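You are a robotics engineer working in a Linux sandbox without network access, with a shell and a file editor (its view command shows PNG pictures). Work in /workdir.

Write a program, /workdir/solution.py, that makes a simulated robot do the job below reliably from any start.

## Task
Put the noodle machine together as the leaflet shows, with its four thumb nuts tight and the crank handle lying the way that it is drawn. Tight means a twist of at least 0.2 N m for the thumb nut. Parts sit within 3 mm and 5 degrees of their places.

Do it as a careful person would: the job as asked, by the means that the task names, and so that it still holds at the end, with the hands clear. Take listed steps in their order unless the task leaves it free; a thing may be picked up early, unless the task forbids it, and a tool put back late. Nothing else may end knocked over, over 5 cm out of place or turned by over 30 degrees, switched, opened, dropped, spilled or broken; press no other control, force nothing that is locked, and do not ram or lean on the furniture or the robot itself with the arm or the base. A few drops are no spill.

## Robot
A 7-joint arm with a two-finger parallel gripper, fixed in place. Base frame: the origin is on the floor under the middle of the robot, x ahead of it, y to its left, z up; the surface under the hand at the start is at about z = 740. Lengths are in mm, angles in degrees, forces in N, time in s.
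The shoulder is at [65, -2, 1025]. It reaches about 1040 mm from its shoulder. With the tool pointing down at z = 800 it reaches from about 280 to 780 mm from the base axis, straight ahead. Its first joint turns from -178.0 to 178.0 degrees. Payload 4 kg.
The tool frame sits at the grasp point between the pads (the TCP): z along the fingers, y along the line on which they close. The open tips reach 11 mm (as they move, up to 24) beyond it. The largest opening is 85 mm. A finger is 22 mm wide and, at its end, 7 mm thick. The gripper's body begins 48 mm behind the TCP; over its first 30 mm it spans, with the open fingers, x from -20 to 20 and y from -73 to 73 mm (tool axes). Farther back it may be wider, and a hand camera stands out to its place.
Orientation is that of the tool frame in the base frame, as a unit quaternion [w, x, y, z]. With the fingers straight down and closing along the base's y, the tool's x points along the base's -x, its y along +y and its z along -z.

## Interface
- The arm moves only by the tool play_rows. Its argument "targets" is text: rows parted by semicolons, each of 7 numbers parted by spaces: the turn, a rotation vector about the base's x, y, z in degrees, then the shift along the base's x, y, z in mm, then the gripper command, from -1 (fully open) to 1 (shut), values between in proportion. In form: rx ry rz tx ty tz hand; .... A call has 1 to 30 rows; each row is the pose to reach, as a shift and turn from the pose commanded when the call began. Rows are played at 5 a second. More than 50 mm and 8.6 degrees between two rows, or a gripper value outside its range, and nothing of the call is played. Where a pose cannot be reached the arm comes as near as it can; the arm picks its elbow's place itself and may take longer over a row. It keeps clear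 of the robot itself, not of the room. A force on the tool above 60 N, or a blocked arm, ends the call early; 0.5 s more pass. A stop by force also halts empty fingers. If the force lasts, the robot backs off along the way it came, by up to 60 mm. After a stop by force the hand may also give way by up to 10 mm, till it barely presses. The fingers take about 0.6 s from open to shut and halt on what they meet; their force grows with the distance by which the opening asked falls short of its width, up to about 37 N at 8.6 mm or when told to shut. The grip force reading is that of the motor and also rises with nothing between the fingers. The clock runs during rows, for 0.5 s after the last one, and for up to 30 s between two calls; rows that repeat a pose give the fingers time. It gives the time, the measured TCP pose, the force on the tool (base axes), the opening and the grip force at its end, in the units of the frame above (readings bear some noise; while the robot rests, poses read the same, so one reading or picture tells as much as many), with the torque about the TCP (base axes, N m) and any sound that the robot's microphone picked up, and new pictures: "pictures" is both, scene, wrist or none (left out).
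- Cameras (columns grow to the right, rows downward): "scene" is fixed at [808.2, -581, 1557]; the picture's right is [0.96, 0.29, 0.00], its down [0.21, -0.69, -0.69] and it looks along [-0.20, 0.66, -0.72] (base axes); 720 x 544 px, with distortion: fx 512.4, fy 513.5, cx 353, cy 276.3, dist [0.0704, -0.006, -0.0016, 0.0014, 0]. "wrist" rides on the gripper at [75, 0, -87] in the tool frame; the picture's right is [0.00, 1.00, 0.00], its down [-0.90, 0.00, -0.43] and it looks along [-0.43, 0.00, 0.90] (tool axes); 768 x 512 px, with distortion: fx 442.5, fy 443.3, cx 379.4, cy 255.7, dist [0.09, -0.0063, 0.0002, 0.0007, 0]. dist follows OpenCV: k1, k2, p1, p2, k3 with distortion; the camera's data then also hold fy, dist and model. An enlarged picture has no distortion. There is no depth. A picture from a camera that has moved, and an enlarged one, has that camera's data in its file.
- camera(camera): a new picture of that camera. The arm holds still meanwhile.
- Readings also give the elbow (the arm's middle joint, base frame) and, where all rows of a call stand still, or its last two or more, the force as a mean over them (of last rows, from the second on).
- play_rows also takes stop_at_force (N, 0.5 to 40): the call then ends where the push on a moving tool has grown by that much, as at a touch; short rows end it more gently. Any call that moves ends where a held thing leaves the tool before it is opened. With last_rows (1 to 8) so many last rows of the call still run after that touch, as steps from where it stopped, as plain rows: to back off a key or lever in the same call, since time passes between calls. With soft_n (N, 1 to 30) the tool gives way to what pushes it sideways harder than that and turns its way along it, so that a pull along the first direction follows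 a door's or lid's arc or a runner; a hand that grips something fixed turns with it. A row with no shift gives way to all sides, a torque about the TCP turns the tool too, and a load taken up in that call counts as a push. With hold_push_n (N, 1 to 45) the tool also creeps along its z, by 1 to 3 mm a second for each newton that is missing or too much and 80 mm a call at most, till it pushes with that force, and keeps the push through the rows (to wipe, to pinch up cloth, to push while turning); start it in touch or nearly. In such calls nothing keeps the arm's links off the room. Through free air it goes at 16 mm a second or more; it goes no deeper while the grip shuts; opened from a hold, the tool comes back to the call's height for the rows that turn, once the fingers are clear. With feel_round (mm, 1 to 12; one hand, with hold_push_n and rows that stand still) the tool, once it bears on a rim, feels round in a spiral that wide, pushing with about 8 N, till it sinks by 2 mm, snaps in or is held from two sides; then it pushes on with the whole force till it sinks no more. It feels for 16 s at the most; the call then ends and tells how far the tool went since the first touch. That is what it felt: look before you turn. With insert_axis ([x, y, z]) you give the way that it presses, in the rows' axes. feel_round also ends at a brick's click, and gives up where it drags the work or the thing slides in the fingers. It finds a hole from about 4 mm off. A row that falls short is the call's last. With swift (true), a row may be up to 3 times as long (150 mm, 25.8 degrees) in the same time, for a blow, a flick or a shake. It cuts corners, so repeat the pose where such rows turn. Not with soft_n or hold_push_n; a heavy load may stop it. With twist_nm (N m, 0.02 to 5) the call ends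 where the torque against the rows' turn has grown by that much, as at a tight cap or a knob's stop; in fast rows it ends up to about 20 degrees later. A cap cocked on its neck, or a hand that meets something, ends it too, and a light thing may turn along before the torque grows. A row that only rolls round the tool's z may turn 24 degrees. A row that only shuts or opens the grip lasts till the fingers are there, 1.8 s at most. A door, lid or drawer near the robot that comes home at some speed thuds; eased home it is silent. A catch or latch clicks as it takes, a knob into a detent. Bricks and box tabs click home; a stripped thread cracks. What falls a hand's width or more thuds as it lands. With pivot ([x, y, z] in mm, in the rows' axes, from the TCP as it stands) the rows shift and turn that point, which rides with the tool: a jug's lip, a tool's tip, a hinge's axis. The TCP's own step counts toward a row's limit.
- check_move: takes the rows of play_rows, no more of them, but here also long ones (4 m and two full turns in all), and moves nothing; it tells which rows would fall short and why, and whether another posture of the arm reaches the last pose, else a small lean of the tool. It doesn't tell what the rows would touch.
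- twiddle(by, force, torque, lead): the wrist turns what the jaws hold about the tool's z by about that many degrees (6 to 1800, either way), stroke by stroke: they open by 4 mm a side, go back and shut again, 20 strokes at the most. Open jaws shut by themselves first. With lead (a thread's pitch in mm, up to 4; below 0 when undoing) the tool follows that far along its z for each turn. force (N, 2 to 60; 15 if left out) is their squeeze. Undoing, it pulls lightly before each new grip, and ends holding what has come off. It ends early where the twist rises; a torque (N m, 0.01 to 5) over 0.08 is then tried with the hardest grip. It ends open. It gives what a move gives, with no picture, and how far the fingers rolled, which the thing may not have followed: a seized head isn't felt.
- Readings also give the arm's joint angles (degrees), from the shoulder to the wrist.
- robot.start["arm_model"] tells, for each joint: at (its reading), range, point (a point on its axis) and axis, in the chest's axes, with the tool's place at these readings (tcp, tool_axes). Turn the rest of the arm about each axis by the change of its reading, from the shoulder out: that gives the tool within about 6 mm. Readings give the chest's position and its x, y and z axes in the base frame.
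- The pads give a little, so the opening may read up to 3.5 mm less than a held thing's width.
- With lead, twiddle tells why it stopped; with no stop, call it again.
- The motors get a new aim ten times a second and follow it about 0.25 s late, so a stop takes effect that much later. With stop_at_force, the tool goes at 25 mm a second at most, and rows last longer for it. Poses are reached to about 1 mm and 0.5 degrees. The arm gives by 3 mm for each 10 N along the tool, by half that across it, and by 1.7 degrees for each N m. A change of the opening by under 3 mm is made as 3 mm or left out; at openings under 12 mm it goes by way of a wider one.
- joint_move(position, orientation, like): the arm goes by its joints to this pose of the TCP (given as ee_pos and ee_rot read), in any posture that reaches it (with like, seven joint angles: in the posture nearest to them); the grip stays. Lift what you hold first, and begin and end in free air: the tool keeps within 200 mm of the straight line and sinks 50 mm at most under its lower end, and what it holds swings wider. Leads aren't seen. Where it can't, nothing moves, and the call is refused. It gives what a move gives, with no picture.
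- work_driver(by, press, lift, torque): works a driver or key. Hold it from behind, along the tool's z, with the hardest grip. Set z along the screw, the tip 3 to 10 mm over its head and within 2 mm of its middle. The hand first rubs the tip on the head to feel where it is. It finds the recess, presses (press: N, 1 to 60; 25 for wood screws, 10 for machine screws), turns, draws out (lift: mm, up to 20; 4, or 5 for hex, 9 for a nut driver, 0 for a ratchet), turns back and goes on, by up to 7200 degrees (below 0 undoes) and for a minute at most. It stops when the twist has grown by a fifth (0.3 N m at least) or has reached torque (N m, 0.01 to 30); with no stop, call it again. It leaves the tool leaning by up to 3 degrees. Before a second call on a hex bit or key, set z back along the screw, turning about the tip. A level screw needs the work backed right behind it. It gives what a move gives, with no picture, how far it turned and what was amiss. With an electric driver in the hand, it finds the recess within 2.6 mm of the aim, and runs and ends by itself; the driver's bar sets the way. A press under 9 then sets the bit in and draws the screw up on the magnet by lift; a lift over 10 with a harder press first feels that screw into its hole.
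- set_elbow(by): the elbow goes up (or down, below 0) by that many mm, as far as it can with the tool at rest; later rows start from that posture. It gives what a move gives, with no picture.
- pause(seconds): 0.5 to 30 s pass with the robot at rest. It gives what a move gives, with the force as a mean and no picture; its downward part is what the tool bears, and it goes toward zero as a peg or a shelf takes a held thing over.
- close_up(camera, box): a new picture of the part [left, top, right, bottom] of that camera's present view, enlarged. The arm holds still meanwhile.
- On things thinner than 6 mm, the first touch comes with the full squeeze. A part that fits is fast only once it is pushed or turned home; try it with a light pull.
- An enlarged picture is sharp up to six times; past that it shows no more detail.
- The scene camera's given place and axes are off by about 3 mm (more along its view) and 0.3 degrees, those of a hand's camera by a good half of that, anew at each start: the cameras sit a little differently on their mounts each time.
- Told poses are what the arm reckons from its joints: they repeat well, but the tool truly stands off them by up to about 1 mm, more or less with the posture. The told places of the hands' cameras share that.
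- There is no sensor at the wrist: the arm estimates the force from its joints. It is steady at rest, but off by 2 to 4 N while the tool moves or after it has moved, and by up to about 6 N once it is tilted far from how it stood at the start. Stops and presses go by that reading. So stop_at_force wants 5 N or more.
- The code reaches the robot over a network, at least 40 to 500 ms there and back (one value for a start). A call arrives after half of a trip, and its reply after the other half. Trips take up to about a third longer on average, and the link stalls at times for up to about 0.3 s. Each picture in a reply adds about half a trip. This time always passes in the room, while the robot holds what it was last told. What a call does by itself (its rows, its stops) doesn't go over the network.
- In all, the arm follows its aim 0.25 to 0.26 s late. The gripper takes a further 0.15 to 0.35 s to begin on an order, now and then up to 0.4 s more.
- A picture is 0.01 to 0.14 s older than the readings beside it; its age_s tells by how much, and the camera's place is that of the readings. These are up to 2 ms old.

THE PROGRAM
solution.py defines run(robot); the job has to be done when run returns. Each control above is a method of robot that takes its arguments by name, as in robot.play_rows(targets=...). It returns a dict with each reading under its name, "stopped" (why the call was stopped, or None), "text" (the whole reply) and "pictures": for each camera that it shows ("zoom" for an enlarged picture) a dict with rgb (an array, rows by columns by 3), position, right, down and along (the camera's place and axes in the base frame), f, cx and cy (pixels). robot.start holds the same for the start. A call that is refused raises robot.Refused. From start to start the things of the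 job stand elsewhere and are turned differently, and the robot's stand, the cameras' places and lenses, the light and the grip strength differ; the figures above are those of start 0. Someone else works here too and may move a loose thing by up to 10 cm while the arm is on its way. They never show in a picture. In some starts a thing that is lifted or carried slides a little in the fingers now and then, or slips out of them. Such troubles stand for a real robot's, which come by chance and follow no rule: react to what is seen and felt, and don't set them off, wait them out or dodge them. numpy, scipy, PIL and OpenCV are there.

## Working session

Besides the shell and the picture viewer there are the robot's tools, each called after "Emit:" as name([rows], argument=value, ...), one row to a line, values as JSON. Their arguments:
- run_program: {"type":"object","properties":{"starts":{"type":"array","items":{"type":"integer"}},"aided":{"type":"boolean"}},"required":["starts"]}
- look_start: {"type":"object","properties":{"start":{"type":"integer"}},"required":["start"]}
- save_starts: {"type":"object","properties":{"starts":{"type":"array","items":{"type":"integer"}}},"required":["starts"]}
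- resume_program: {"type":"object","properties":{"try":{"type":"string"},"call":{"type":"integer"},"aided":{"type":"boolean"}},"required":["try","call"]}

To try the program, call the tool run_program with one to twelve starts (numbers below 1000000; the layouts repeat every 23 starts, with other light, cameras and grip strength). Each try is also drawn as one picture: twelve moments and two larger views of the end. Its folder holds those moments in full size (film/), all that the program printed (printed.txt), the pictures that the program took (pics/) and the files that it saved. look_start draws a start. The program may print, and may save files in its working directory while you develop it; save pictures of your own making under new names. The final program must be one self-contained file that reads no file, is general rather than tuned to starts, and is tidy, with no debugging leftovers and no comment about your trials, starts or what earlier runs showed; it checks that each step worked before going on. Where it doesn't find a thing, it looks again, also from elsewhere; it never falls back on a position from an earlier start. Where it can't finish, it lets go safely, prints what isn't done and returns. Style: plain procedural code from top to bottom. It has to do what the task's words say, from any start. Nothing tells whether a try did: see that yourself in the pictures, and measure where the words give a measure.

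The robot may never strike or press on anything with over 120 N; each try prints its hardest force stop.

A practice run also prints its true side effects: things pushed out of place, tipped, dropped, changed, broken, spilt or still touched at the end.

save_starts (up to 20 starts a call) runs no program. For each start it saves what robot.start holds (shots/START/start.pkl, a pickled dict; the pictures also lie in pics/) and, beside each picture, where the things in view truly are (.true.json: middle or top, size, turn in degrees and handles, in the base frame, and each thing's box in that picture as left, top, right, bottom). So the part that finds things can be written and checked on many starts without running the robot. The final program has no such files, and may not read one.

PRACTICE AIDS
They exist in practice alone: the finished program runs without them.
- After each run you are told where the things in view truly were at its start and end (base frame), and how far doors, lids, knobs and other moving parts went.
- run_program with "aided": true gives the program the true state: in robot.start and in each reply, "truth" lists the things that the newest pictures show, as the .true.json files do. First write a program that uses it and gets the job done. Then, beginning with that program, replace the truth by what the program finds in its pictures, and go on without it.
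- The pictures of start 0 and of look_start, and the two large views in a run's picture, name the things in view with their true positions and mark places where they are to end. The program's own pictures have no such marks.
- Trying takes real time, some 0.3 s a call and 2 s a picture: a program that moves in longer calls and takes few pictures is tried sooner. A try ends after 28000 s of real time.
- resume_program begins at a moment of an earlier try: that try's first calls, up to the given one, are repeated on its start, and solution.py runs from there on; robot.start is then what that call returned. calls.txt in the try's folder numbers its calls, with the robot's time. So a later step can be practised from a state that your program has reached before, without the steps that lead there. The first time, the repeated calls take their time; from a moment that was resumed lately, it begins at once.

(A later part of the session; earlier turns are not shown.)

```bash
cd /workdir && cat src/g_handle.py src/h_job.py src/z_dev.py
```

```text
# ---------------------------------------------------------------- taking and setting down


def feel_to(T, force=10.0):
    """Move gently to a pose; tells whether the hand met something on the way."""
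    stopped = follow([T], 5.0, stop_at_force=force)['stopped']
    check_load()
    return bool(stopped)


def raise_hand(height):
    free = shifted(STATE['tool'], 20 * way_out(STATE['tool']) * (STATE['held'] is None))
    rest = height - (free - STATE['tool'])[2, 3]
    follow([within_reach(shifted(free, [0, 0, h])) for h in np.linspace(0, rest, 5)], 25.0 if STATE['held'] is None else 10.0)
    check_load()


def give_up_on(thing, why):
    STATE['misses'].append((thing['name'], middle_of(thing['name'], thing['T'])))
    lose(thing)
    raise Trouble(why)


def sight(thing):
    """Make sure from close by that a loose thing lies where it is thought to, and refine its pose."""
    view, name, was = look(), thing['name'], thing['T']
    if thing['on'] is not None:
        cradle = thing['on']
        T, score = refit_thing(cradle, [view], 4.0)
        note('  cradle', np.round(step_of(inverse(cradle['T']) @ T), 1), round(score, 2))
        if score < SEEN:
            lose(cradle)
            raise Trouble('the cradle is not where it was')
        move_thing(cradle, T)
    T, score = refit_thing(thing, [view], 6.0)
    if thing['on'] is None and not thing['askew']:
        search = search_area([view], was[:3, 3], 60 + thing['shape']['radius'])
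        for rest in RESTS[name] if thing['fallen'] else RESTS[name][:1]:
            for U, rival in matches(name, search, 3, rest, thing)[:1]:
                note('  rival', np.round(middle_of(name, U) - middle_of(name, was), 1), np.round(U[2, :3], 1), round(rival, 2))
                if rival > (1.15 if U[2, :3] @ T[2, :3] > 0.9 else 1.0) * score and in_sight(thing, U, [view]):
                    T, score = U, rival
    note('  sight', name, np.round(step_of(inverse(was) @ T), 1), round(score, 2))
    if score < 0.85 * least_score(name):
        give_up_on(thing, 'the %s is not where it was' % name)
    move_thing(thing, tidied(name, T))


def mark_load(thing, grasp):
    """Learn where the gripped part's edges show while it still lies as it was seen; later pictures are held against these."""
    tool, shape = STATE['tool'], thing['shape']
    T = tool @ inverse(grasp['G']) if thing['askew'] else thing['T']
    view, others = look(), obstacles(thing)
    U, score = fit(shape, T, [view], [1, 1, 0.05, 0.02, 0.02, 0.5], [2.5, 2.5, 0, 0, 0, 0], level(shifted(T, tool[:3, 3] - T[:3, 3])), others)
    note('  gripped', np.round(step_of(inverse(tool) @ U @ grasp['G']), 1), round(score, 2))
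    T = U if score > 0.2 else tool @ inverse(grasp['G'])
    index = visible_edges(shape, T, view, others)
    marks = {key: shape[key][index] for key in ('points', 'tangent', 'n1', 'n2', 'length')}
    if len(index) > 5:
        profile = edge_profiles(shape, T, view, index, 6)
        offset, merit = nearest_edges(profile, 1.3)
        size = (profile['points'] - view['T'][:3, 3]) @ view['T'][:3, 2] / view['lens'][0]
        marks['points'] = apply(inverse(T), profile['points'] + (offset * size)[:, None] * profile['normal'] @ view['T'][:3, :2].T)
        marks = {key: values[merit > 0.2] for key, values in marks.items()}
    note('  marks', len(marks['points']), 'of', len(index))
    STATE.update({'held': thing, 'hold': STATE['width'], 'in hand': inverse(tool) @ T, 'as taken': inverse(tool) @ T,
                  'marks': dict(shape, **marks, sharp=np.ones(len(marks['points']), bool), radius=0)})
    thing.update(on=None, askew=[])


def take(thing, plan):
    """Look at a part from close by and grip it. Returns False where it turns out to need another grasp."""
    STATE['grip'] = -1.0
    for _ in range(3):
        travel(look_pose(thing['T'] @ plan['G']))
        sight(thing)
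        cost, opening = rate_pick(thing, plan)
        T = thing['T'] @ plan['G']
        if cost + strain(T) > 25:
            return False
        if pose_error(look_pose(T))[0] < 12 and pose_error(look_pose(T))[1] < 10:
            break
    set_opening(opening)
    follow([shifted(T, [0, 0, 45])], 20.0)
    met = feel_to(T)
    note('  down', met, np.round(step_of(inverse(T) @ STATE['tool']), 1))
    if met and pose_error(T)[0] > 2.5:
        give_up_on(thing, 'the fingers met something at the ' + thing['name'])
    settle(T)
    reply = set_opening(plan['width'] - 14 if plan['width'] > 27 else 0)
    note('  closed', reply['grip_width'], reply['gripper_force'], np.round(step_of(inverse(T) @ STATE['tool']), 1), reply['force'], 't=%.1f' % reply['time'])
    if not max(1.2, plan['width'] - 3.6) < STATE['width'] < plan['width'] + 2.5:
        set_opening(max(opening, STATE['width'] + 4))
        lose(thing)
        raise Trouble('the fingers missed the ' + thing['name'])
    return True


def sight_load(view):
    """See how the part sits in the fingers: it may have slid down along the pads, or turned between them."""
    thing, tool = STATE['held'], STATE['tool']
    pads = tool @ pose(z=tip_length(STATE['hold']) - 6)
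    pads[:3, :3] = np.column_stack([np.cross(tool[:3, 1], way_out(tool)), tool[:3, 1], way_out(tool)])
    turning = 1.0 if thing['name'] == 'finger guard' else 0.15
    tries = [fit(STATE['marks'], tool @ STATE['in hand'], [dict(view, hand=[])], [0.15 * k, 0.15, 0.4 * k, turning, 0.4 * k, turning], reach, pads)
             for k, reach in ((1, None), (3, [6, 0, 14, 0, 24, 0]))]
    T, score = tries[1] if tries[1][1] > 1.25 * tries[0][1] else tries[0]
    note('  load', [(np.round(step_of(inverse(pads) @ U @ inverse(tool @ STATE['as taken']) @ pads), 1), round(float(s), 2)) for U, s in tries])
    if score > 0.2:
        STATE['in hand'], view['hand'] = inverse(tool) @ T, view['hand'][:1] + [(thing['shape'], T)]


def sight_frame(view):
    """Make sure that the frame stands where it did, and refine its pose if enough of its edges show, both ways."""
    frame = named('frame')[0]
    T = shifted(frame['T'], [0, 0, TABLE - frame['T'][2, 3]])
    T, score = fit(frame['shape'], T, [view], [1, 1, 0.25, 0.001, 0.001, 0.08], [4, 4, 0, 0, 0, 1.5], others=obstacles(frame))
    note('  frame', np.round(step_of(inverse(frame['T']) @ T), 2), round(score, 2))
    if score < 0.2:
        lose(frame)
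        raise Trouble('the frame is not where it was')
    tangents = frame['shape']['tangent'][visible_edges(frame['shape'], T, view, obstacles(frame))]
    if (abs(tangents[:, :2]) < 0.5).sum(0).min() > 80:
        move_thing(frame, T)


def line_up(seat, offset):
    """Hold the part at the offset from its seat (both in the frame's axes), as the camera sees the two."""
    frame = named('frame')[0]
    for _ in range(4):
        view = look()
        sight_load(view)
        sight_frame(view)
        T = frame['T'] @ shifted(seat, offset) @ inverse(STATE['in hand'])
        if joints_for(T) is None or pose_error(T)[1] > 12:
            raise Trouble('the %s has turned too far in the fingers' % STATE['held']['name'])
        off, turned = pose_error(T)
        if off > 5:
            settle(shifted(T, [0, 0, max(0, STATE['tool'][2, 3] - T[2, 3])]), 1.5, 1.0)
            if feel_to(T) and pose_error(T)[0] > 3:
                raise Trouble('something is in the way over the frame')
        settle(T)
        check_load()
        if off < 1.5 and turned < 1:
            break


def let_go():
    thing = STATE['held']
    thing.update(T=STATE['tool'] @ STATE['in hand'], lost=False)
    set_opening(release_width(STATE['hold']))
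    STATE['held'] = None


def set_down(goal):
    """Stand the held part on the table."""
    thing = STATE['held']
    carry(goal @ inverse(STATE['in hand']))
    sight_load(look())
    T = goal @ inverse(STATE['in hand'])
    if joints_for(T) is None or not clears_table(shifted(T, [0, 0, 4]), STATE['hold']):
        T = shifted(STATE['tool'], [0, 0, TABLE - apply(STATE['tool'], carried_points())[:, 2].min()])
    settle(shifted(T, [0, 0, max(10, STATE['tool'][2, 3] - T[2, 3])]), 1.5, 1.0)
    met = feel_to(shifted(T, [0, 0, -2]), 7.0)
    note('  set down', met, np.round(STATE['tool'][:3, 3] - T[:3, 3], 1))
    if STATE['tool'][2, 3] > T[2, 3] + 15:
        STATE['misses'].append(('room', middle_of(thing['name'], goal)))
        raise Trouble('something is in the way on the table')
    let_go()
    thing['T'] = goal
    raise_hand(50)


def put_aside():
    """Stand the held part on a free spot, upright if that can be done with this grip."""
    thing, G, options = STATE['held'], inverse(STATE['in hand']), []
    thing['T'] = STATE['tool'] @ STATE['in hand']
    for rank, rest in enumerate(rest @ S for rest in RESTS[thing['name']] for S in HALF_TURNS):
        for same_heading in free_spots(thing, rest) if (rest @ G)[2, 2] < -0.5 else []:
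            options += [(cost + strain(T @ G) + 3 * bool(rank > 1) + 20 * (1 - trust('room', middle_of(thing['name'], T), 50)), T) for T, cost in same_heading[::5]]
    options = sorted(options, key=lambda option: option[0])[:40]
    rated = [(cost + min(20, rate_place(thing, shifted(T @ G, [0, 0, 3]), STATE['hold'], True)[0]), T) for cost, T in options]
    if not rated:
        raise Trouble('there is no room to put the %s down' % thing['name'])
    set_down(min(rated, key=lambda option: option[0])[1])
    thing['fallen'] = True


# ---------------------------------------------------------------- fitting the parts


def insert(name, seat, entry, drop):
    """Bring the held part from its entry to its seat; where it catches, look again and feel for the way in."""
    frame, way = named('frame')[0], entry / np.linalg.norm(entry)
    slack = {'thumb nut': 9.0, 'crank handle': 3.0}.get(name, 4.0)
    for attempt in range(4):
        line_up(seat, entry)
        outward = frame['T'][:3, :3] @ way
        T = shifted(frame['T'] @ seat @ inverse(STATE['in hand']), drop * outward)
        met = feel_to(shifted(T, -1.5 * outward * (drop == 0)))
        note('  placed', met, np.round(frame['T'][:3, :3].T @ (STATE['tool'][:3, 3] - T[:3, 3]), 1), STATE['reply']['force'])
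        if (STATE['tool'][:3, 3] - T[:3, 3]) @ outward > slack and (attempt > 0 or name == 'crank handle') and drop == 0:
            play([STATE['tool']] * 5, hold_push_n=10, feel_round=4, insert_axis=list(-outward))
            check_load()
            note('  felt', np.round(frame['T'][:3, :3].T @ (STATE['tool'][:3, 3] - T[:3, 3]), 1), STATE['reply']['stopped'])
        left = (STATE['tool'][:3, 3] - T[:3, 3]) @ outward
        if left < slack:
            return
        follow([shifted(STATE['tool'], (np.linalg.norm(entry) - left - drop) * outward)], 8.0)
        check_load()
    raise Trouble('the %s does not go in' % name)


def turn_nut(seat, calls, **options):
    """Twiddle the nut on its stud until that stops, with the finger tips kept just over the bar. Tells why it stopped."""
    for _ in range(calls):
        reply = take_reading(STATE['robot'].twiddle(force=20, **options))
        note('  twiddle', np.round(STATE['tool'][:3, 3] - seat[:3, 3], 1), reply.get('fingers rolled'), reply['grip_width'], reply['stopped'])
        if reply['stopped']:
            return reply['stopped']
        STATE['grip'] = grip_command(36)
        feel_to(shifted(STATE['tool'], seat[:3, 3] - (4.5 + tip_length(25)) * STATE['tool'][:3, 2] - STATE['tool'][:3, 3]))
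    return ''


def screw_down(nut, seat):
    """Turn a nut that sits on its stud until it is tight."""
    STATE['held'] = None
    nut.update(T=seat, lost=False)
    ending = turn_nut(seat, 8, by=1800, torque=0.35, lead=1.0)
    set_opening(38)
    twist = re.search(r'at about ([\d.]+) N m', ending)
    return 'rose to the torque' in ending or bool(twist) and float(twist.group(1)) >= 0.27


def screw_off(nut, seat):
    """Take a nut that did not tighten off its stud again."""
    feel_to(shifted(STATE['tool'], seat[:3, 3] - (4.5 + tip_length(25)) * STATE['tool'][:3, 2] - STATE['tool'][:3, 3]))
    turn_nut(seat, 5, by=-1800, torque=0.6, lead=-1.0)
    if not 21 < STATE['width'] < 28:
        set_opening(38)
        lose(nut)
        raise Trouble('the thumb nut has left its stud')
    STATE['grip'] = 1.0
    nut['T'] = shifted(seat, STATE['tool'][:3, 3] + (4.5 + tip_length(25)) * STATE['tool'][:3, 2] - seat[:3, 3])
    mark_load(nut, {'G': inverse(nut['T']) @ STATE['tool']})
    if feel_to(shifted(STATE['tool'], [0, 0, 20]), 12.0):
        let_go()
    raise Trouble('the thumb nut does not tighten')


def misfit(name, T, place):
    """How far a pose is from a place in the frame, as a share of what may be allowed."""
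    seat = named('frame')[0]['T'] @ pose(*place)
    axes = [0] if 'roller' in name else [2] if name == 'thumb nut' else [0, 2]
    cosines = (seat[:3, axes] * T[:3, axes]).sum(0)
    cosines[0] = cosines[0] if name in SYMMETRIES and name != 'ribbed roller' else abs(cosines[0])
    off = apply(T, SOCKET_END) - apply(seat, SOCKET_END) if name == 'crank handle' else middle_of(name, T) - middle_of(name, seat)
    return max(np.linalg.norm(off) / 3.0, np.degrees(np.arccos(min(1.0, cosines.min()))) / (7.0 if name == 'crank handle' else 5.0))


def sits_rightly(thing, place):
    """See that the part which was let go sits at its place."""
    view = look()
    sight_frame(view)
    name, seat = thing['name'], thing['T']
    if name == 'crank handle':
        T, score = fit(thing['shape'], seat, [view], [1, 0.1, 0.1, 2, 1, 0.5], [12, 0, 0, 8, 0, 0], seat @ pose(*SOCKET_END), obstacles(thing))
    else:
        T, score = fit(thing['shape'], seat, [view], [0.3, 0.3, 1, 0.3, 0.3, 0.3], [0, 0, 12, 0, 0, 0], level(seat), obstacles(thing))
    note('  check', np.round(step_of(inverse(level(seat)) @ T @ inverse(seat) @ level(seat)), 1), round(score, 2), 'misfit %.2f' % misfit(name, T, place))
    return score > 0.6 * least_score(name) and misfit(name, T, place) < 1


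def fit_part(name, place):
    """Bring one more part of this kind to its place, or to a handier spot on the way there."""
    frame = named('frame')[0]
    loose = [thing for thing in named(name) if thing['on'] is not frame and not thing['lost']]
    if frame['lost'] or not loose:
        raise Trouble('the %s is not to be found' % ('frame' if frame['lost'] else name))
    for thing in loose:
        if name != 'thumb nut' and misfit(name, thing['T'], place) < 1:
            thing.update(on=frame, place=place, askew=[])
            return
    thing, plan = choose_move(loose, goals_for(name, place))
    if plan is None:
        give_up_on(loose[0], 'there is no way to bring the %s to its place' % name)
    note('STEP', name, place, 'staging %s cost %.1f drop %d opening %d width %.1f' % tuple(plan[k] for k in ('staging', 'total', 'drop', 'opening', 'width')), 'lean %d' % np.degrees(np.arccos(-(thing['T'] @ plan['G'])[2, 2] * 0.99999)), np.round(thing['T'][:3, 3]), np.round(thing['T'][2, :3], 1), '->', np.round(plan['goal'][2, :3], 1), 't=%.0f' % STATE['reply']['time'])
    STATE['trouble spot'] = thing['T'][:3, 3]
    seat, entry = inverse(frame['T']) @ plan['goal'], entry_of(name, place)
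    if not take(thing, plan):
        return
    mark_load(thing, plan)
    if plan['staging']:
        set_down(plan['goal'])
        return
    carry(frame['T'] @ shifted(seat, entry + [0, 0, 15]) @ inverse(STATE['in hand']))
    STATE['trouble spot'] = apply(frame['T'], place)
    insert(name, seat, entry, plan['drop'])
    if name != 'thumb nut':
        let_go()
    elif not screw_down(thing, frame['T'] @ pose(*place)):
        screw_off(thing, frame['T'] @ pose(*place))
    thing.update(T=frame['T'] @ (pose(*place) if name == 'thumb nut' else seat), on=frame, place=place)
    raise_hand(60)
    if not sits_rightly(thing, place):
        lose(thing)
        raise Trouble('the %s does not sit rightly' % name)


def make_room():
    """Where the leaflet is in the crank's way, slide the frame a little, as soon as the things round it allow that."""
    frame = named('frame')[0]
    plan = not frame['lost'] and crank_room(frame['T']) < 8 and plan_move(frame, drag_goals(frame), True, 16.0)
    if plan and take(frame, plan):
        reply = follow([plan['goal'] @ inverse(frame['T']) @ STATE['tool']], 4.0, stop_at_force=35)
        note('DRAG', np.round(step_of(inverse(frame['T']) @ plan['goal']), 1), reply['stopped'], reply['force'], reply['wrist_torque'], reply['grip_width'])
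        set_opening(plan['opening'])
        move_thing(frame, plan['goal'])
        STATE['trouble spot'] = frame['T'][:3, 3]
        recover()


def recover():
    """After trouble: free the hand, and see how things now stand."""
    if STATE['held'] is not None:
        put_aside()
    else:
        raise_hand(60)
    STATE['grip'] = -1.0
    lost = [thing['T'][:3, 3] for thing in lost_things() if thing['T'] is not None]
    review(lost[0] if lost else STATE['trouble spot'])


# ---------------------------------------------------------------- the job


def do_step(name, place):
    """Go on until the place is filled; after each trouble, first see how things stand."""
    unsettled = False
    for _ in range(12):
        try:
            if unsettled:
                recover()
                unsettled = False
            make_room()
            fit_part(name, place)
            if filled(place):
                return True
        except Exception as trouble:
            print('%s: %s' % (name, trouble))
            note('TROUBLE', repr(trouble), 't=%.0f' % STATE['reply']['time'], '' if isinstance(trouble, Trouble) else __import__('traceback').format_exc())
            unsettled = True
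    return False


def stand_clear():
    """Set down whatever is still in the fingers, and take the hand away."""
    if STATE['held'] is not None:
        try:
            put_aside()
        except Exception:
            follow([shifted(STATE['tool'], [0, 0, TABLE - STATE['tool'][2, 3]])], 5.0, stop_at_force=7.0)
            set_opening(release_width(STATE['width']))
            STATE['held'] = None
    raise_hand(80)


def run(robot):
    STATE.update({'robot': robot, 'grip': -1.0, 'held': None, 'camera error': np.eye(4), 'misses': [],
                  'work area': np.zeros((1, 3)), 'shoulder': np.array(robot.start['chest position']) + [60, 0, 0]})
    take_reading(robot.start)
    steps = list(STEPS)
    try:
        survey(make_view(robot.start['pictures']['scene']))
        checkpoint(0)
        while steps and do_step(*steps[0]):
            steps.pop(0)
            checkpoint(len(STEPS) - len(steps))
    except (Trouble, robot.Refused) as trouble:
        print(trouble)
    stand_clear()
    print('Not done: ' + ', '.join(name for name, _ in steps) if steps else 'The noodle machine is put together.')


def note(*words):
    print(*words, file=open('log.txt', 'a'))


def note_truth(reply):
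    STATE['looks'] = STATE.get('looks', 0) + 1
    note('  look', STATE['looks'], 't=%.1f' % STATE['reply']['time'])
    last = STATE.setdefault('truth', {})
    if reply.get('truth'):
        import json
        print(json.dumps({'look': STATE['looks'], 'truth': reply['truth'], 'known': [(t['name'], t['lost'], None if t['T'] is None else np.round(t['T'], 4).tolist()) for t in THINGS],
                          'held': STATE['held'] and (STATE['held']['name'], np.round(STATE['tool'] @ STATE['in hand'], 4).tolist()), 'width': STATE['width']}, default=lambda o: np.asarray(o).tolist()), file=open('truth.jsonl', 'a'))


def checkpoint(number):
    import pickle
    things = [dict(t, shape=None, askew=[], on=None if t['on'] is None else t['on']['name']) for t in THINGS]
    pickle.dump((things, {k: v for k, v in STATE.items() if k not in ('robot', 'reply', 'held', 'marks')}, STATE['reply']['time']), open('state%02d.pkl' % number, 'wb'))
```

```bash
cd /workdir && cat dev/env.py dev/lg.sh dev/build.sh; cat dev/mock.py | head -150; ls dev
```

```text
import glob, time, sys
exec(open('/workdir/dev/tools.py').read())
for f in sorted(glob.glob('/workdir/src/*.py')): exec(compile(open(f).read(), f, 'exec'))
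def getview(path, width=85):
    v = make_view(loadpic(path)); v['name'] = path
    if 'scene' not in path and 'zoom' not in path: v['hand'] = [(hand_shape(width), v['T'] @ inverse(WRIST_CAMERA))]
    return v
def truth(s):
    return json.load(open(glob.glob(f'/workdir/shots/{s%23}/pics/*scene*.true.json')[0]))['things']
def draw(view, items, sc=1, gain=1.4, crop=None):
    im = np.clip(255*(view['rgb']/255)**(1/gain),0,255).astype(np.uint8)
    im = cv2.resize(im,None,fx=sc,fy=sc,interpolation=cv2.INTER_CUBIC); allp=[]
    for shape,T in items:
        idx = visible_edges(shape,T,view,[it for it in items if it[1] is not T])
        if not len(idx): continue
        pr = edge_profiles(shape,T,view,idx,3); off,m = nearest_edges(pr,1.0); allp.append(pr['pixels'])
        for p,mm in zip(pr['pixels'],m):
            q=((p+0.5)*sc-0.5)*16
            cv2.circle(im,(int(q[0]),int(q[1])),12,(0,255,255) if mm>0.25 else (255,0,0),-1,cv2.LINE_AA,4)
    if crop and allp:
        a=np.vstack(allp); lo=np.maximum(0,(a.min(0)-crop)*sc).astype(int); hi=((a.max(0)+crop)*sc).astype(int)
        im=im[lo[1]:hi[1],lo[0]:hi[0]]
    return im
def looks(run):
    """look number -> (picture path, record) for a run folder"""
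    import json
    paths = sorted(glob.glob(f'/workdir/runs/{run}/pics/*_wrist.png'))
    paths = [p for p in paths if not p.endswith('000_wrist.png')]
    recs = {}
    try:
        for l in open(f'/workdir/runs/{run}/truth.jsonl'):
            d = json.loads(l); recs[d['look']] = d
    except OSError: pass
    return {i + 1: (p, recs.get(i + 1)) for i, p in enumerate(paths)}
def runview(run, n, err=None):
    p, d = looks(run)[n]
    v = getview(p, d['width'] if d else 85)
    import pickle
    st = sorted(glob.glob(f'/workdir/runs/{run}/state*.pkl'))
    if st: v['T'] = v['told'] @ pickle.load(open(st[0], 'rb'))[1]['camera error']
    return v, d
def load_state(path):
    things, st, t = pickle.load(open(path, 'rb')); STATE.update(st, held=None); THINGS.clear()
    for d in things: THINGS.append(dict({'fallen': False, 'askew': []}, **dict(d, shape=SHAPES[d['name']])))
    for d in THINGS: d['on'] = d['on'] and named(d['on'])[0]
#!/bin/bash
# usage: lg.sh RUNDIR [from-regex] [to-regex]   compact log (look numbers as #N)
sed -n "/${2:-^STEP}/,/${3:-ZZZZ}/p" runs/$1/log.txt | sed 's/array(//g; s/np.float64//g; s/  */ /g; s/\[ /[/g; s/\. / /g; s/\.\]/]/g; s/-0\([] ,]\)/0\1/g' | awk '/^ look/{p=p "#" $2; next} /^ marks/{next} {print p substr($0,1,'${W:-200}'); p=""}'
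#!/bin/bash
# usage: dev/build.sh [extra files appended after the library]
cd /workdir; cat src/*.py "$@" > solution.py; python3 -c "import ast;ast.parse(open('solution.py').read())"
# crude offline stand-in for the robot: only to exercise the program's branches
# usage: python3 dev/mock.py LAYOUT [first_step] [event ...]   events: move:N:dx:dy:dyaw (at Nth approach), drop:N:rest, slide:N:dz:pitch, frame:N:dx:dy
import sys, os, pickle, runpy, time, glob, numpy as np, cv2
exec(open('/workdir/dev/tools.py').read())
layout, first, events = int(sys.argv[1]), int(sys.argv[2]), [e.split(':') for e in sys.argv[3:]]
os.makedirs('/tmp/mock%d' % layout, exist_ok=True); os.chdir('/tmp/mock%d' % layout); open('log.txt', 'w')
P = {}; exec(compile(open('/workdir/solution.py').read(), 'solution.py', 'exec'), P)
globals().update({k: P[k] for k in 'pose inverse apply nudge shifted SHAPES hand_shape clearance skin_of WRIST_CAMERA joints_for ConvexHull Rotation turn heading tip_length step_of STEPS box'.split()})
rng = np.random.default_rng(layout)
W = [{'name': n, 'T': T.copy()} for n, T in pickle.load(open('/workdir/dev/worlds.pkl', 'rb'))[layout]]
F = [t for t in W if t['name'] == 'frame'][0]
while sum(t['name'] == 'thumb nut' for t in W) < 4:
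    T = pose(*F['T'][:3, 3], -45) @ pose(rng.uniform(-200, 420), rng.uniform(-200, -60))
    if clearance(apply(T, skin_of(SHAPES['thumb nut'])), [(SHAPES[t['name']], t['T']) for t in W], 40) >= 35 and 340 < np.hypot(T[0, 3] - 60, T[1, 3]) < 760: W.append({'name': 'thumb nut', 'T': T})
FACES = {}
def faces(key, shape):
    if key not in FACES:
        FACES[key] = []
        for s in shape['solids']:
            h = ConvexHull(s); FACES[key].append((s[h.simplices], h.equations[:, :3]))
    return FACES[key]
COL = {'frame': (40, 110, 80), 'bearing block': (170, 130, 40), 'finger guard': (190, 50, 40), 'catcher': (235, 235, 230), 'clamp bar': (50, 50, 55), 'cradle': (190, 150, 90), 'leaflet': (230, 225, 210), 'hand': (30, 30, 30)}
class Refused(Exception): pass
class Robot:
    Refused = Refused
    def __init__(s):
        s.tool, s.width, s.held, s.t, s.picks, s.turns, s.near = pose(248, 387, 1051, 180) @ pose(roll=180), 85.0, None, 0.0, 0, 0, 0
        s.start = s.reply(); s.start['pictures'] = {'scene': loadpic(glob.glob('/workdir/shots/%d/pics/*scene.png' % layout)[0])}
    def reply(s, stopped=None, **more):
        x, y, z, w = Rotation.from_matrix(s.tool[:3, :3]).as_quat(); q = joints_for(s.tool) if 'shoulder' in P['STATE'] else None
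        s.t += 1
        return dict({'time': s.t, 'ee_pos': list(s.tool[:3, 3]), 'ee_rot': [w, x, y, z], 'grip_width': s.width, 'gripper_force': 0, 'force': [0, 0, 0], 'wrist_torque': [0, 0, 0], 'stopped': stopped, 'text': '',
                     'joint angles': list(q) if q is not None else [0] * 7, 'elbow': [0, 0, 1500], 'chest position': [0, 0, 1025.0]}, **more)
    def others(s): return [(SHAPES[t['name']], t['T']) for t in W if t is not s.held]
    def release(s, rest=None):
        t, s.held = s.held, None; sh = SHAPES[t['name']]
        for n, p in STEPS:
            d = (inverse(F['T'] @ pose(*p)) @ t['T'])[:3, 3]
            if n == t['name'] and np.hypot(*d[:2]) < 3 and -3 < d[2] < 17 and rest is None:
                t['T'][:3, 3] = (F['T'] @ pose(*p))[:3, 3]; t['in'] = True; return
        if rest is not None: t['T'] = pose(*t['T'][:2, 3] + rng.uniform(-20, 20, 2), 800, heading(t['T']) + 20, *rest)
        t['T'][2, 3] -= apply(t['T'], np.vstack(sh['solids']))[:, 2].min() - 740
    def play_rows(s, targets, stop_at_force=None, **o):
        rows = np.array([r.split() for r in targets.split(';')], float); base = s.tool.copy(); assert len(rows) <= 30
        d = np.diff(np.vstack([np.zeros(7), rows]), axis=0)
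        if np.linalg.norm(d[:, 3:6], axis=1).max() > 50.01 or np.linalg.norm(d[:, :3], axis=1).max() > 12: raise Refused('row too long')
        for r in rows:
            T = shifted(base, r[3:6]); T[:3, :3] = turn(r[:3]) @ base[:3, :3]
            moving = np.linalg.norm(T[:3, 3] - s.tool[:3, 3]) > 0.5
            if moving and T[2, 3] < 1000:
                pts = apply(T, hand_shape(s.width)['skin'])
                if s.held and not s.held['name'] in ('thumb nut', 'clamp bar', 'finger guard', 'feed chute', 'crank handle'): pts = np.vstack([pts, apply(T @ s.inhand, skin_of(SHAPES[s.held['name']]))])
                hit = [t['name'] for t in W if t is not s.held and clearance(pts, [(SHAPES[t['name']], t['T'])], 1) < -2.6]
                if hit or pts[:, 2].min() < 737:
                    print('   mock: contact', hit, 'guarded' if stop_at_force else 'UNGUARDED', np.round(T[:3, 3])); return s.reply('force')
            s.tool = T
            if s.held:
                s.held['T'] = T @ s.inhand
                for e in events:
                    if e[0] in ('drop', 'slide', 'frame') and int(e[1]) == s.picks and T[2, 3] > s.z0 + 9 and np.linalg.norm(T[:2, 3] - s.xy0) > (0 if e[0] == "slide" else 25):
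                        print('   mock:', e); e[1] = -1
                        if e[0] == 'drop': s.release([float(v) for v in e[2:4]]); s.width = 0.0; return s.reply('the held thing left the tool')
                        if e[0] == 'slide': s.inhand = pose(0, 0, float(e[2]), pitch=float(e[3])) @ s.inhand
                        if e[0] == 'frame':
                            for t in W:
                                if t is F or t.get('in'): t['T'] = shifted(t['T'], [float(e[2]), float(e[3]), 0])
            want = (1 - r[6]) * 42.5
            if want > s.width + 1:
                s.width = want
                if s.held: s.release()
            elif want < s.width - 1 and not s.held:
                while s.width > want and not s.held:
                    s.width = max(want, s.width - 0.5); z = tip_length(s.width)
                    pads = [apply(T, [(x, k * s.width / 2, z - h) for x in np.arange(-11, 12, 2.) for h in np.arange(0, 36, 2.)]) for k in (-1, 1)]
                    for t in W:
                        if np.linalg.norm(t['T'][:3, 3] - T[:3, 3]) < 200 and all(clearance(p, [(SHAPES[t['name']], t['T'])], 2) < 0.3 for p in pads) or \
                           np.linalg.norm(t['T'][:3, 3] - T[:3, 3]) < 200 and sum(clearance(p, [(SHAPES[t['name']], t['T'])], 4) for p in pads) < 0.2:
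                            s.held, s.inhand, s.z0, s.xy0 = t, inverse(T) @ t["T"], T[2, 3], T[:2, 3]; s.picks += 1; t['in'] = False
        return s.reply()
    def twiddle(s, **o):
        s.turns += 1
        if s.held: s.release()
        s.width = 38.0
        return s.reply('the twist at the wrist rose to the torque asked for' if s.turns % 3 == 0 else None, **{'fingers rolled': 750.0})
    def set_elbow(s, **o): return s.reply()
    def pause(s, **o): return s.reply()
    def close_up(s, camera, box):
        p = s.camera(camera)['pictures']['wrist']; l, t, r, b = box; k = 768 / (r - l)
        p.update(rgb=cv2.resize(p['rgb'][t:b, l:r], None, fx=k, fy=k, interpolation=cv2.INTER_CUBIC), f=p['f'] * k, cx=(p['cx'] - l + .5) * k - .5, cy=(p['cy'] - t + .5) * k - .5)
        return s.reply(pictures={'zoom': p})
    def camera(s, camera):
        if camera == 'scene': return s.reply(pictures=s.start['pictures'])
        if not s.held and s.tool[2, 3] < 880 and s.width > 80:
            s.near += 1
            for e in events:
                if e[0] == 'move' and int(e[1]) == s.near:
                    t = min((t for t in W if not t.get('in') and t is not F), key=lambda t: np.linalg.norm(apply(t['T'], SHAPES[t['name']]['middle']) - (s.tool @ pose(z=85))[:3, 3]))
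                    group = [u for u in W if u['name'] == 'cradle' or 'roller' in u['name'] and not u.get('in')] if t['name'] == 'cradle' or 'roller' in t['name'] else [t]
                    M = pose(*t['T'][:3, 3] + [float(e[2]), float(e[3]), 0], float(e[4])) @ pose(*-t['T'][:3, 3])
                    for u in group: u['T'] = M @ u['T']
                    print('   mock: moved', t['name'])
        C = s.tool @ WRIST_CAMERA; k = 2; im = np.full((512 * k, 768 * k, 3), (150, 152, 160), np.uint8); polys = []
        for key, shape, T in [(t['name'], SHAPES[t['name']], t['T']) for t in W] + [(('hand', round(s.width)), hand_shape(s.width), s.tool)]:
            M = inverse(C) @ T
            for tri, n in faces(key, shape):
                p = tri @ M[:3, :3].T + M[:3, 3]; shade = 0.7 + 0.3 * (n @ T[:3, :3].T) @ [0.5, 0.3, 0.8]
                ok = (((n @ M[:3, :3].T) * p[:, 0]).sum(1) < 0) & (p[..., 2].min(1) > 5)
                order = apply(T, tri.reshape(-1, 3))[:, 2].min() * 1000 + apply(T, tri.reshape(-1, 3))[:, 2].max() * 300 - np.linalg.norm(p.mean((0, 1))) * 30
                polys += [(order, ((q[:, :2] / q[:, 2:] * 442.5 + [379.4, 255.7] + 0.5) * k - 0.5) * 16, np.array(COL.get(key if isinstance(key, str) else 'hand', (105, 100, 100))) * g) for q, g in zip(p[ok], shade[ok])]
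        for _, q, c in sorted(polys, key=lambda p: p[0]):
            if abs(q).max() < 1e6: cv2.fillConvexPoly(im, q.astype(np.int32), c.tolist(), cv2.LINE_8, 4)
        im = np.clip(cv2.resize(im, (768, 512), interpolation=cv2.INTER_AREA) + rng.normal(0, 1.5, (512, 768, 3)), 0, 255).astype(np.uint8)
        cv2.imwrite('%03d.png' % s.t, im[..., ::-1])
        return s.reply(pictures={'wrist': {'rgb': im, 'position': C[:3, 3], 'right': C[:3, 0], 'down': C[:3, 1], 'along': C[:3, 2], 'f': 442.5, 'cx': 379.4, 'cy': 255.7}})
if first: P['STEPS'][:] = P['STEPS'][:first] + P['STEPS'][-1:] if first > 0 else P['STEPS'][first:]
t0 = time.time(); P['run'](Robot())
print('mock', layout, 'placed', sum(bool(t.get('in')) for t in W), 'of', len(STEPS), '%.0fs' % (time.time() - t0))
build.sh
bundle.py
env.py
fit_frame.py
fit_parts.py
held.py
kin.py
lg.sh
lib0.py
mock.py
mont.py
t6.py
t7.py
t_frame.py
t_heap.py
tools.py
top.py
worlds.pkl
x_drops.py
x_survey.py
```

```bash
cd /workdir && grep -n "STEP crank\|DRAG\|TROUBLE" runs/020_start21/log.txt runs/020_start16/log.txt | cut -c1-220; ls runs/020_start21 runs/020_start16
```

```text
runs/020_start21/log.txt:38:DRAG [-15.9  19.2   0.1  -0.   -0.   16.4] stopped in row 13: the force on the tool changed by as much as was asked; the commanded pose now lies on the row's line, as far along as the tool got
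runs/020_start21/log.txt:74:DRAG [-9.4 10.8  0.1 -0.  -0.   9.4] None [26.8, -1.8, -0.3] [0.24, -0.29, -0.48] 42.0
runs/020_start21/log.txt:109:DRAG [-3.6  7.4  0.2 -0.  -0.   6.5] None [28.7, -0.1, 1.4] [0.07, 0.61, -0.66] 42.0
runs/020_start21/log.txt:144:DRAG [-5.6  6.6  0.2 -0.  -0.   5.8] None [28.0, 4.2, -0.5] [-0.19, 0.31, -0.57] 41.2
runs/020_start21/log.txt:181:DRAG [-6.6  7.1  0.3 -0.  -0.   5.8] None [30.5, 4.5, -5.8] [0.31, 0.02, -0.68] 41.5
runs/020_start21/log.txt:202:TROUBLE Trouble('the bearing block slipped out of the fingers') t=553 
runs/020_start21/log.txt:217:DRAG [-5.6  7.2  0.2 -0.  -0.   5.8] None [28.4, 5.3, -1.0] [0.03, -0.16, -0.67] 41.5
runs/020_start21/log.txt:257:DRAG [-6.1  7.5  0.  -0.  -0.   5.8] None [26.4, 4.2, -1.2] [0.2, 0.09, -0.48] 41.5
runs/020_start21/log.txt:291:DRAG [-3.3  7.4  0.2 -0.  -0.   6.5] None [26.5, 1.2, 1.2] [-0.02, 0.25, -0.5] 41.5
runs/020_start21/log.txt:409:TROUBLE Trouble('the fingers missed the thumb nut') t=1044 
runs/020_start21/log.txt:557:TROUBLE Trouble('the feed chute slipped out of the fingers') t=2216 
runs/020_start21/log.txt:595:TROUBLE Trouble('there is no way to bring the crank handle to its place') t=2318 
runs/020_start21/log.txt:600:TROUBLE Trouble('there is no way to bring the crank handle to its place') t=2335 
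runs/020_start21/log.txt:619:TROUBLE Trouble('there is no way to bring the crank handle to its place') t=2420 
runs/020_start21/log.txt:640:TROUBLE Trouble('there is no way to bring the crank handle to its place') t=2504 
runs/020_start21/log.txt:661:TROUBLE Trouble('there is no way to bring the crank handle to its place') t=2585 
runs/020_start21/log.txt:680:TROUBLE Trouble('there is no way to bring the crank handle to its place') t=2660 
runs/020_start21/log.txt:699:TROUBLE Trouble('there is no way to bring the crank handle to its place') t=2738 
runs/020_start21/log.txt:718:TROUBLE Trouble('there is no way to bring the crank handle to its place') t=2816 
runs/020_start21/log.txt:737:TROUBLE Trouble('there is no way to bring the crank handle to its place') t=2894 
runs/020_start21/log.txt:756:TROUBLE Trouble('there is no way to bring the crank handle to its place') t=2973 
runs/020_start21/log.txt:775:TROUBLE Trouble('there is no way to bring the crank handle to its place') t=3047 
runs/020_start21/log.txt:794:TROUBLE Trouble('there is no way to bring the crank handle to its place') t=3123 
runs/020_start16/log.txt:58:TROUBLE Trouble('the catcher slipped out of the fingers') t=113 
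runs/020_start16/log.txt:100:TROUBLE Trouble('something is in the way on the table') t=217 
runs/020_start16/log.txt:134:TROUBLE Trouble('the catcher has turned too far in the fingers') t=279 
runs/020_start16/log.txt:149:TROUBLE Trouble('the fingers met something at the catcher') t=326 
runs/020_start16/log.txt:410:TROUBLE Trouble('the thumb nut slipped out of the fingers') t=852 
runs/020_start16/log.txt:550:TROUBLE Trouble('there is no way to bring the crank handle to its place') t=1827 
runs/020_start16/log.txt:564:TROUBLE Trouble('there is no way to bring the crank handle to its place') t=1879 
runs/020_start16/log.txt:583:TROUBLE Trouble('there is no way to bring the crank handle to its place') t=1943 
runs/020_start16/log.txt:602:TROUBLE Trouble('there is no way to bring the crank handle to its place') t=2011 
runs/020_start16/log.txt:621:TROUBLE Trouble('there is no way to bring the crank handle to its place') t=2079 
runs/020_start16/log.txt:640:TROUBLE Trouble('there is no way to bring the crank handle to its place') t=2143 
runs/020_start16/log.txt:659:TROUBLE Trouble('there is no way to bring the crank handle to its place') t=2208 
runs/020_start16/log.txt:678:TROUBLE Trouble('there is no way to bring the crank handle to its place') t=2274 
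runs/020_start16/log.txt:697:TROUBLE Trouble('there is no way to bring the crank handle to its place') t=2339 
runs/020_start16/log.txt:716:TROUBLE Trouble('there is no way to bring the crank handle to its place') t=2404 
runs/020_start16/log.txt:735:TROUBLE Trouble('there is no way to bring the crank handle to its place') t=2474 
runs/020_start16/log.txt:754:TROUBLE Trouble('there is no way to bring the crank handle to its place') t=2542 
runs/020_start16:
calls.txt
film
film.png
log.txt
pics
printed.txt
solution.py
state00.pkl
state01.pkl
state02.pkl
state03.pkl
state04.pkl
state05.pkl
state06.pkl
state07.pkl
state08.pkl
state09.pkl
state10.pkl
state11.pkl
state12.pkl
state13.pkl
state14.pkl
state15.pkl
state16.pkl
state17.pkl
truth.jsonl

runs/020_start21:
calls.txt
film
film.png
log.txt
pics
printed.txt
solution.py
state00.pkl
state01.pkl
state02.pkl
state03.pkl
state04.pkl
state05.pkl
state06.pkl
state07.pkl
state08.pkl
state09.pkl
state10.pkl
state11.pkl
state12.pkl
state13.pkl
state14.pkl
state15.pkl
state16.pkl
state17.pkl
truth.jsonl
```

```bash
cd /workdir && sed -n 1,82p runs/020_start21/log.txt | cut -c1-200 | grep -v "^  look"; cat runs/020_start21/printed.txt | head -20
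```

```text
  find frame [(623, 269, 46, 0.51), (605, 249, 46, 0.18), (649, 255, 136, 0.16), (660, 283, -134, 0.16), (657, 304, 46, 0.15)]
leaflet [905. 213. 740.] -45 [0.83 0.14 0.2  0.19 0.23 0.24 0.83 0.26 0.14 0.17 0.17 0.13]
calibration 8 [ 1.72  1.02 -0.23 -0.04 -0.13  0.04 -1.32 -0.2   0.15 -0.05  0.   -0.07] 1.53
  find cradle [(382, 383, -45, 0.52), (390, 391, 135, 0.44), (399, 400, 135, 0.35), (373, 374, -45, 0.34), (349, 350, 135, 0.3)]
  roller smooth roller [(np.float64(0.1), 0.47), (np.float64(0.2), 0.34)]
  roller smooth roller [(np.float64(0.1), 0.39), (np.float64(0.0), 0.29)]
  roller ribbed roller [(np.float64(-0.1), 0.24), (np.float64(-0.1), 0.24)]
  roller ribbed roller [(np.float64(-0.2), 0.26), (np.float64(-0.2), 0.26)]
  find catcher [(869, -42, -45, 0.55), (971, 6, -30, 0.22), (572, 720, 45, 0.1), (606, 720, -46, 0.08)]
  find finger guard [(543, 520, 167, 0.62), (333, 355, 135, 0.3), (607, 506, 167, 0.25), (710, 715, 135, 0.24)]
  find feed chute [(991, 3, 150, 0.5), (1012, -9, 149, 0.28), (964, 19, 149, 0.27), (978, 11, 149, 0.26)]
  find crank handle [(817, 190, -36, 0.49), (835, 31, 46, 0.25)]
  find clamp bar [(720, -94, 8, 0.64), (803, -140, 16, 0.53)]
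  find bearing block [(526, 155, 133, 0.57), (450, 135, 137, 0.54), (672, -37, 63, 0.54), (700, 76, 123, 0.54), (793, -113, 16, 0.24), (808, -164, 19, 0.21)]
  find thumb nut [(746, -38, 0, 0.58), (472, 191, 0, 0.55), (571, 103, 0, 0.55), (799, 48, -1, 0.55), (975, -250, 0, 0.36), (233, 577, 0, 0.17)]
  closely thumb nut [746. -38. 747.] 1.0 wide 0.55 zoom 0.44 (512, 768, 3) (1777.6, 1777.6, 389.6, 481.7)
  closely thumb nut [472. 191. 747.] 1.0 wide 0.48 zoom 0.46 (512, 768, 3) (1777.6, 1777.6, 393.7, 481.7)
  closely thumb nut [571. 103. 747.] 1.0 wide 0.54 zoom 0.51 (512, 768, 3) (1776.9, 1776.9, 385.7, 473.7)
  closely thumb nut [799.  48. 747.] 1.0 wide 0.47 zoom 0.50 (512, 768, 3) (1777.6, 1777.6, 389.6, 481.7)
  rival [ 0.  -0.5 -0.1] [-0.  0.  1.] 0.59
  sight frame [-0.4 -0.4 -0.1  0.   0.   0.1] 0.58
  down False [-0.2 -0.4 -0.2 -0.1  0.2  0.1]
  closed 40.0 26.6 [-0.2 -0.3 -0.6  0.2 -0.2 -0.3] [1.6, 0.5, 0.5] t=97.0
DRAG [-15.9  19.2   0.1  -0.   -0.   16.4] stopped in row 13: the force on the tool changed by as much as was asked; the commanded pose now lies on the row's line, as far along as the tool got [-1.5, 
  review frame [ 5.   0.2  0.   0.  -0.  -2.2] 0.09
  review cradle [ 0.2  0.1  0.1  0.   0.  -0. ] 0.64
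  review bearing block [-0.1 -0.  -0.   0.  -0.  -0.2] 0.52
  review thumb nut [ 0.1  0.3 -0.  -0.  -0.  -0.1] 0.49
  review ribbed roller [ 0.4 -0.  -0.   0.  -0.   0. ] 0.34
  review ribbed roller [ 0.2 -0.  -0.   0.  -0.   0. ] 0.34
  find frame [(613, 270, 50, 0.57), (630, 290, 50, 0.19), (652, 284, -130, 0.1)]
STEP catcher (0, -79.5, 14) staging False cost 0.6 drop 0 opening 24 width 4.8 lean 24 [869. -42. 740.] [0. 0. 1.] -> [ 0. -0.  1.] t=118
  rival [-0.  -0.6 -0.1] [-0.  0.  1.] 0.71
  sight catcher [ 0.4 -0.4 -0.2  0.   0.  -0. ] 0.71
  down False [ 0.2 -0.2 -0.4 -0.2  0.   0.3]
  closed 4.8 24.7 [-0.1 -0.1  0.3 -0.1 -0.   0.3] [0.8, -0.6, 0.9] t=140.4
  gripped [ 0.2  0.9 -0.2 -0.   0.  -0. ] 0.64
  marks 362 of 389
  low route: 20 steps, rise 0, heights [56, 72, 76, 77, 79, 143, 189]
  load [(array([ 0.2, -0. ,  0.3,  0.1, -0.5, -0. ]), 0.68), (array([ 0.4, -0. ,  0.5,  0.2, -0.4, -0. ]), 0.69)]
  frame [-0.26 -0.4   0.63  0.    0.   -0.09] 0.67
  load [(array([ 0.2, -0.1,  0.8,  0.2, -0.2, -0.1]), 0.67), (array([ 0.1, -0.1,  0.9,  0.2, -0.2, -0. ]), 0.67)]
  frame [ 0.35 -0.07 -0.28 -0.   -0.    0.04] 0.65
  placed False [-0.5 -0.3  0.3] [-0.9, -1.4, 4.0]
  frame [-0.08 -0.12 -0.16 -0.    0.    0.06] 0.58
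  check [-0.6  0.2 -0.7  0.2 -0.  -0.2] 0.75 misfit 0.30
  rival [-0.1 -0.1 -0.3] [-0.  0.  1.] 0.58
  sight frame [-0.1  0.1 -0.1  0.   0.   0. ] 0.58
  down False [-0.3  0.6 -0.2 -0.2 -0.4  0.2]
  closed 40.0 26.4 [ 0.3 -0.4 -0.2 -0.  -0.4  0.1] [-0.2, 0.2, 1.9] t=184.4
DRAG [-9.4 10.8  0.1 -0.  -0.   9.4] None [26.8, -1.8, -0.3] [0.24, -0.29, -0.48] 42.0
  review frame [ 5.2 -0.5  0.   0.  -0.  -2.6] 0.17
  review cradle [0.1 0.  0.2 0.  0.  0. ] 0.63
  review bearing block [-0.1 -0.  -0.   0.  -0.   0.1] 0.49
  review thumb nut [-0.  -0.   0.  -0.  -0.  -0.1] 0.46
  review ribbed roller [ 0.1 -0.  -0.   0.  -0.   0. ] 0.34
bearing block: the bearing block slipped out of the fingers
thumb nut: the fingers missed the thumb nut
feed chute: the feed chute slipped out of the fingers
crank handle: there is no way to bring the crank handle to its place
crank handle: there is no way to bring the crank handle to its place
crank handle: there is no way to bring the crank handle to its place
crank handle: there is no way to bring the crank handle to its place
crank handle: there is no way to bring the crank handle to its place
crank handle: there is no way to bring the crank handle to its place
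crank handle: there is no way to bring the crank handle to its place
crank handle: there is no way to bring the crank handle to its place
crank handle: there is no way to bring the crank handle to its place
crank handle: there is no way to bring the crank handle to its place
crank handle: there is no way to bring the crank handle to its place
crank handle: there is no way to bring the crank handle to its place
Not done: crank handle
```

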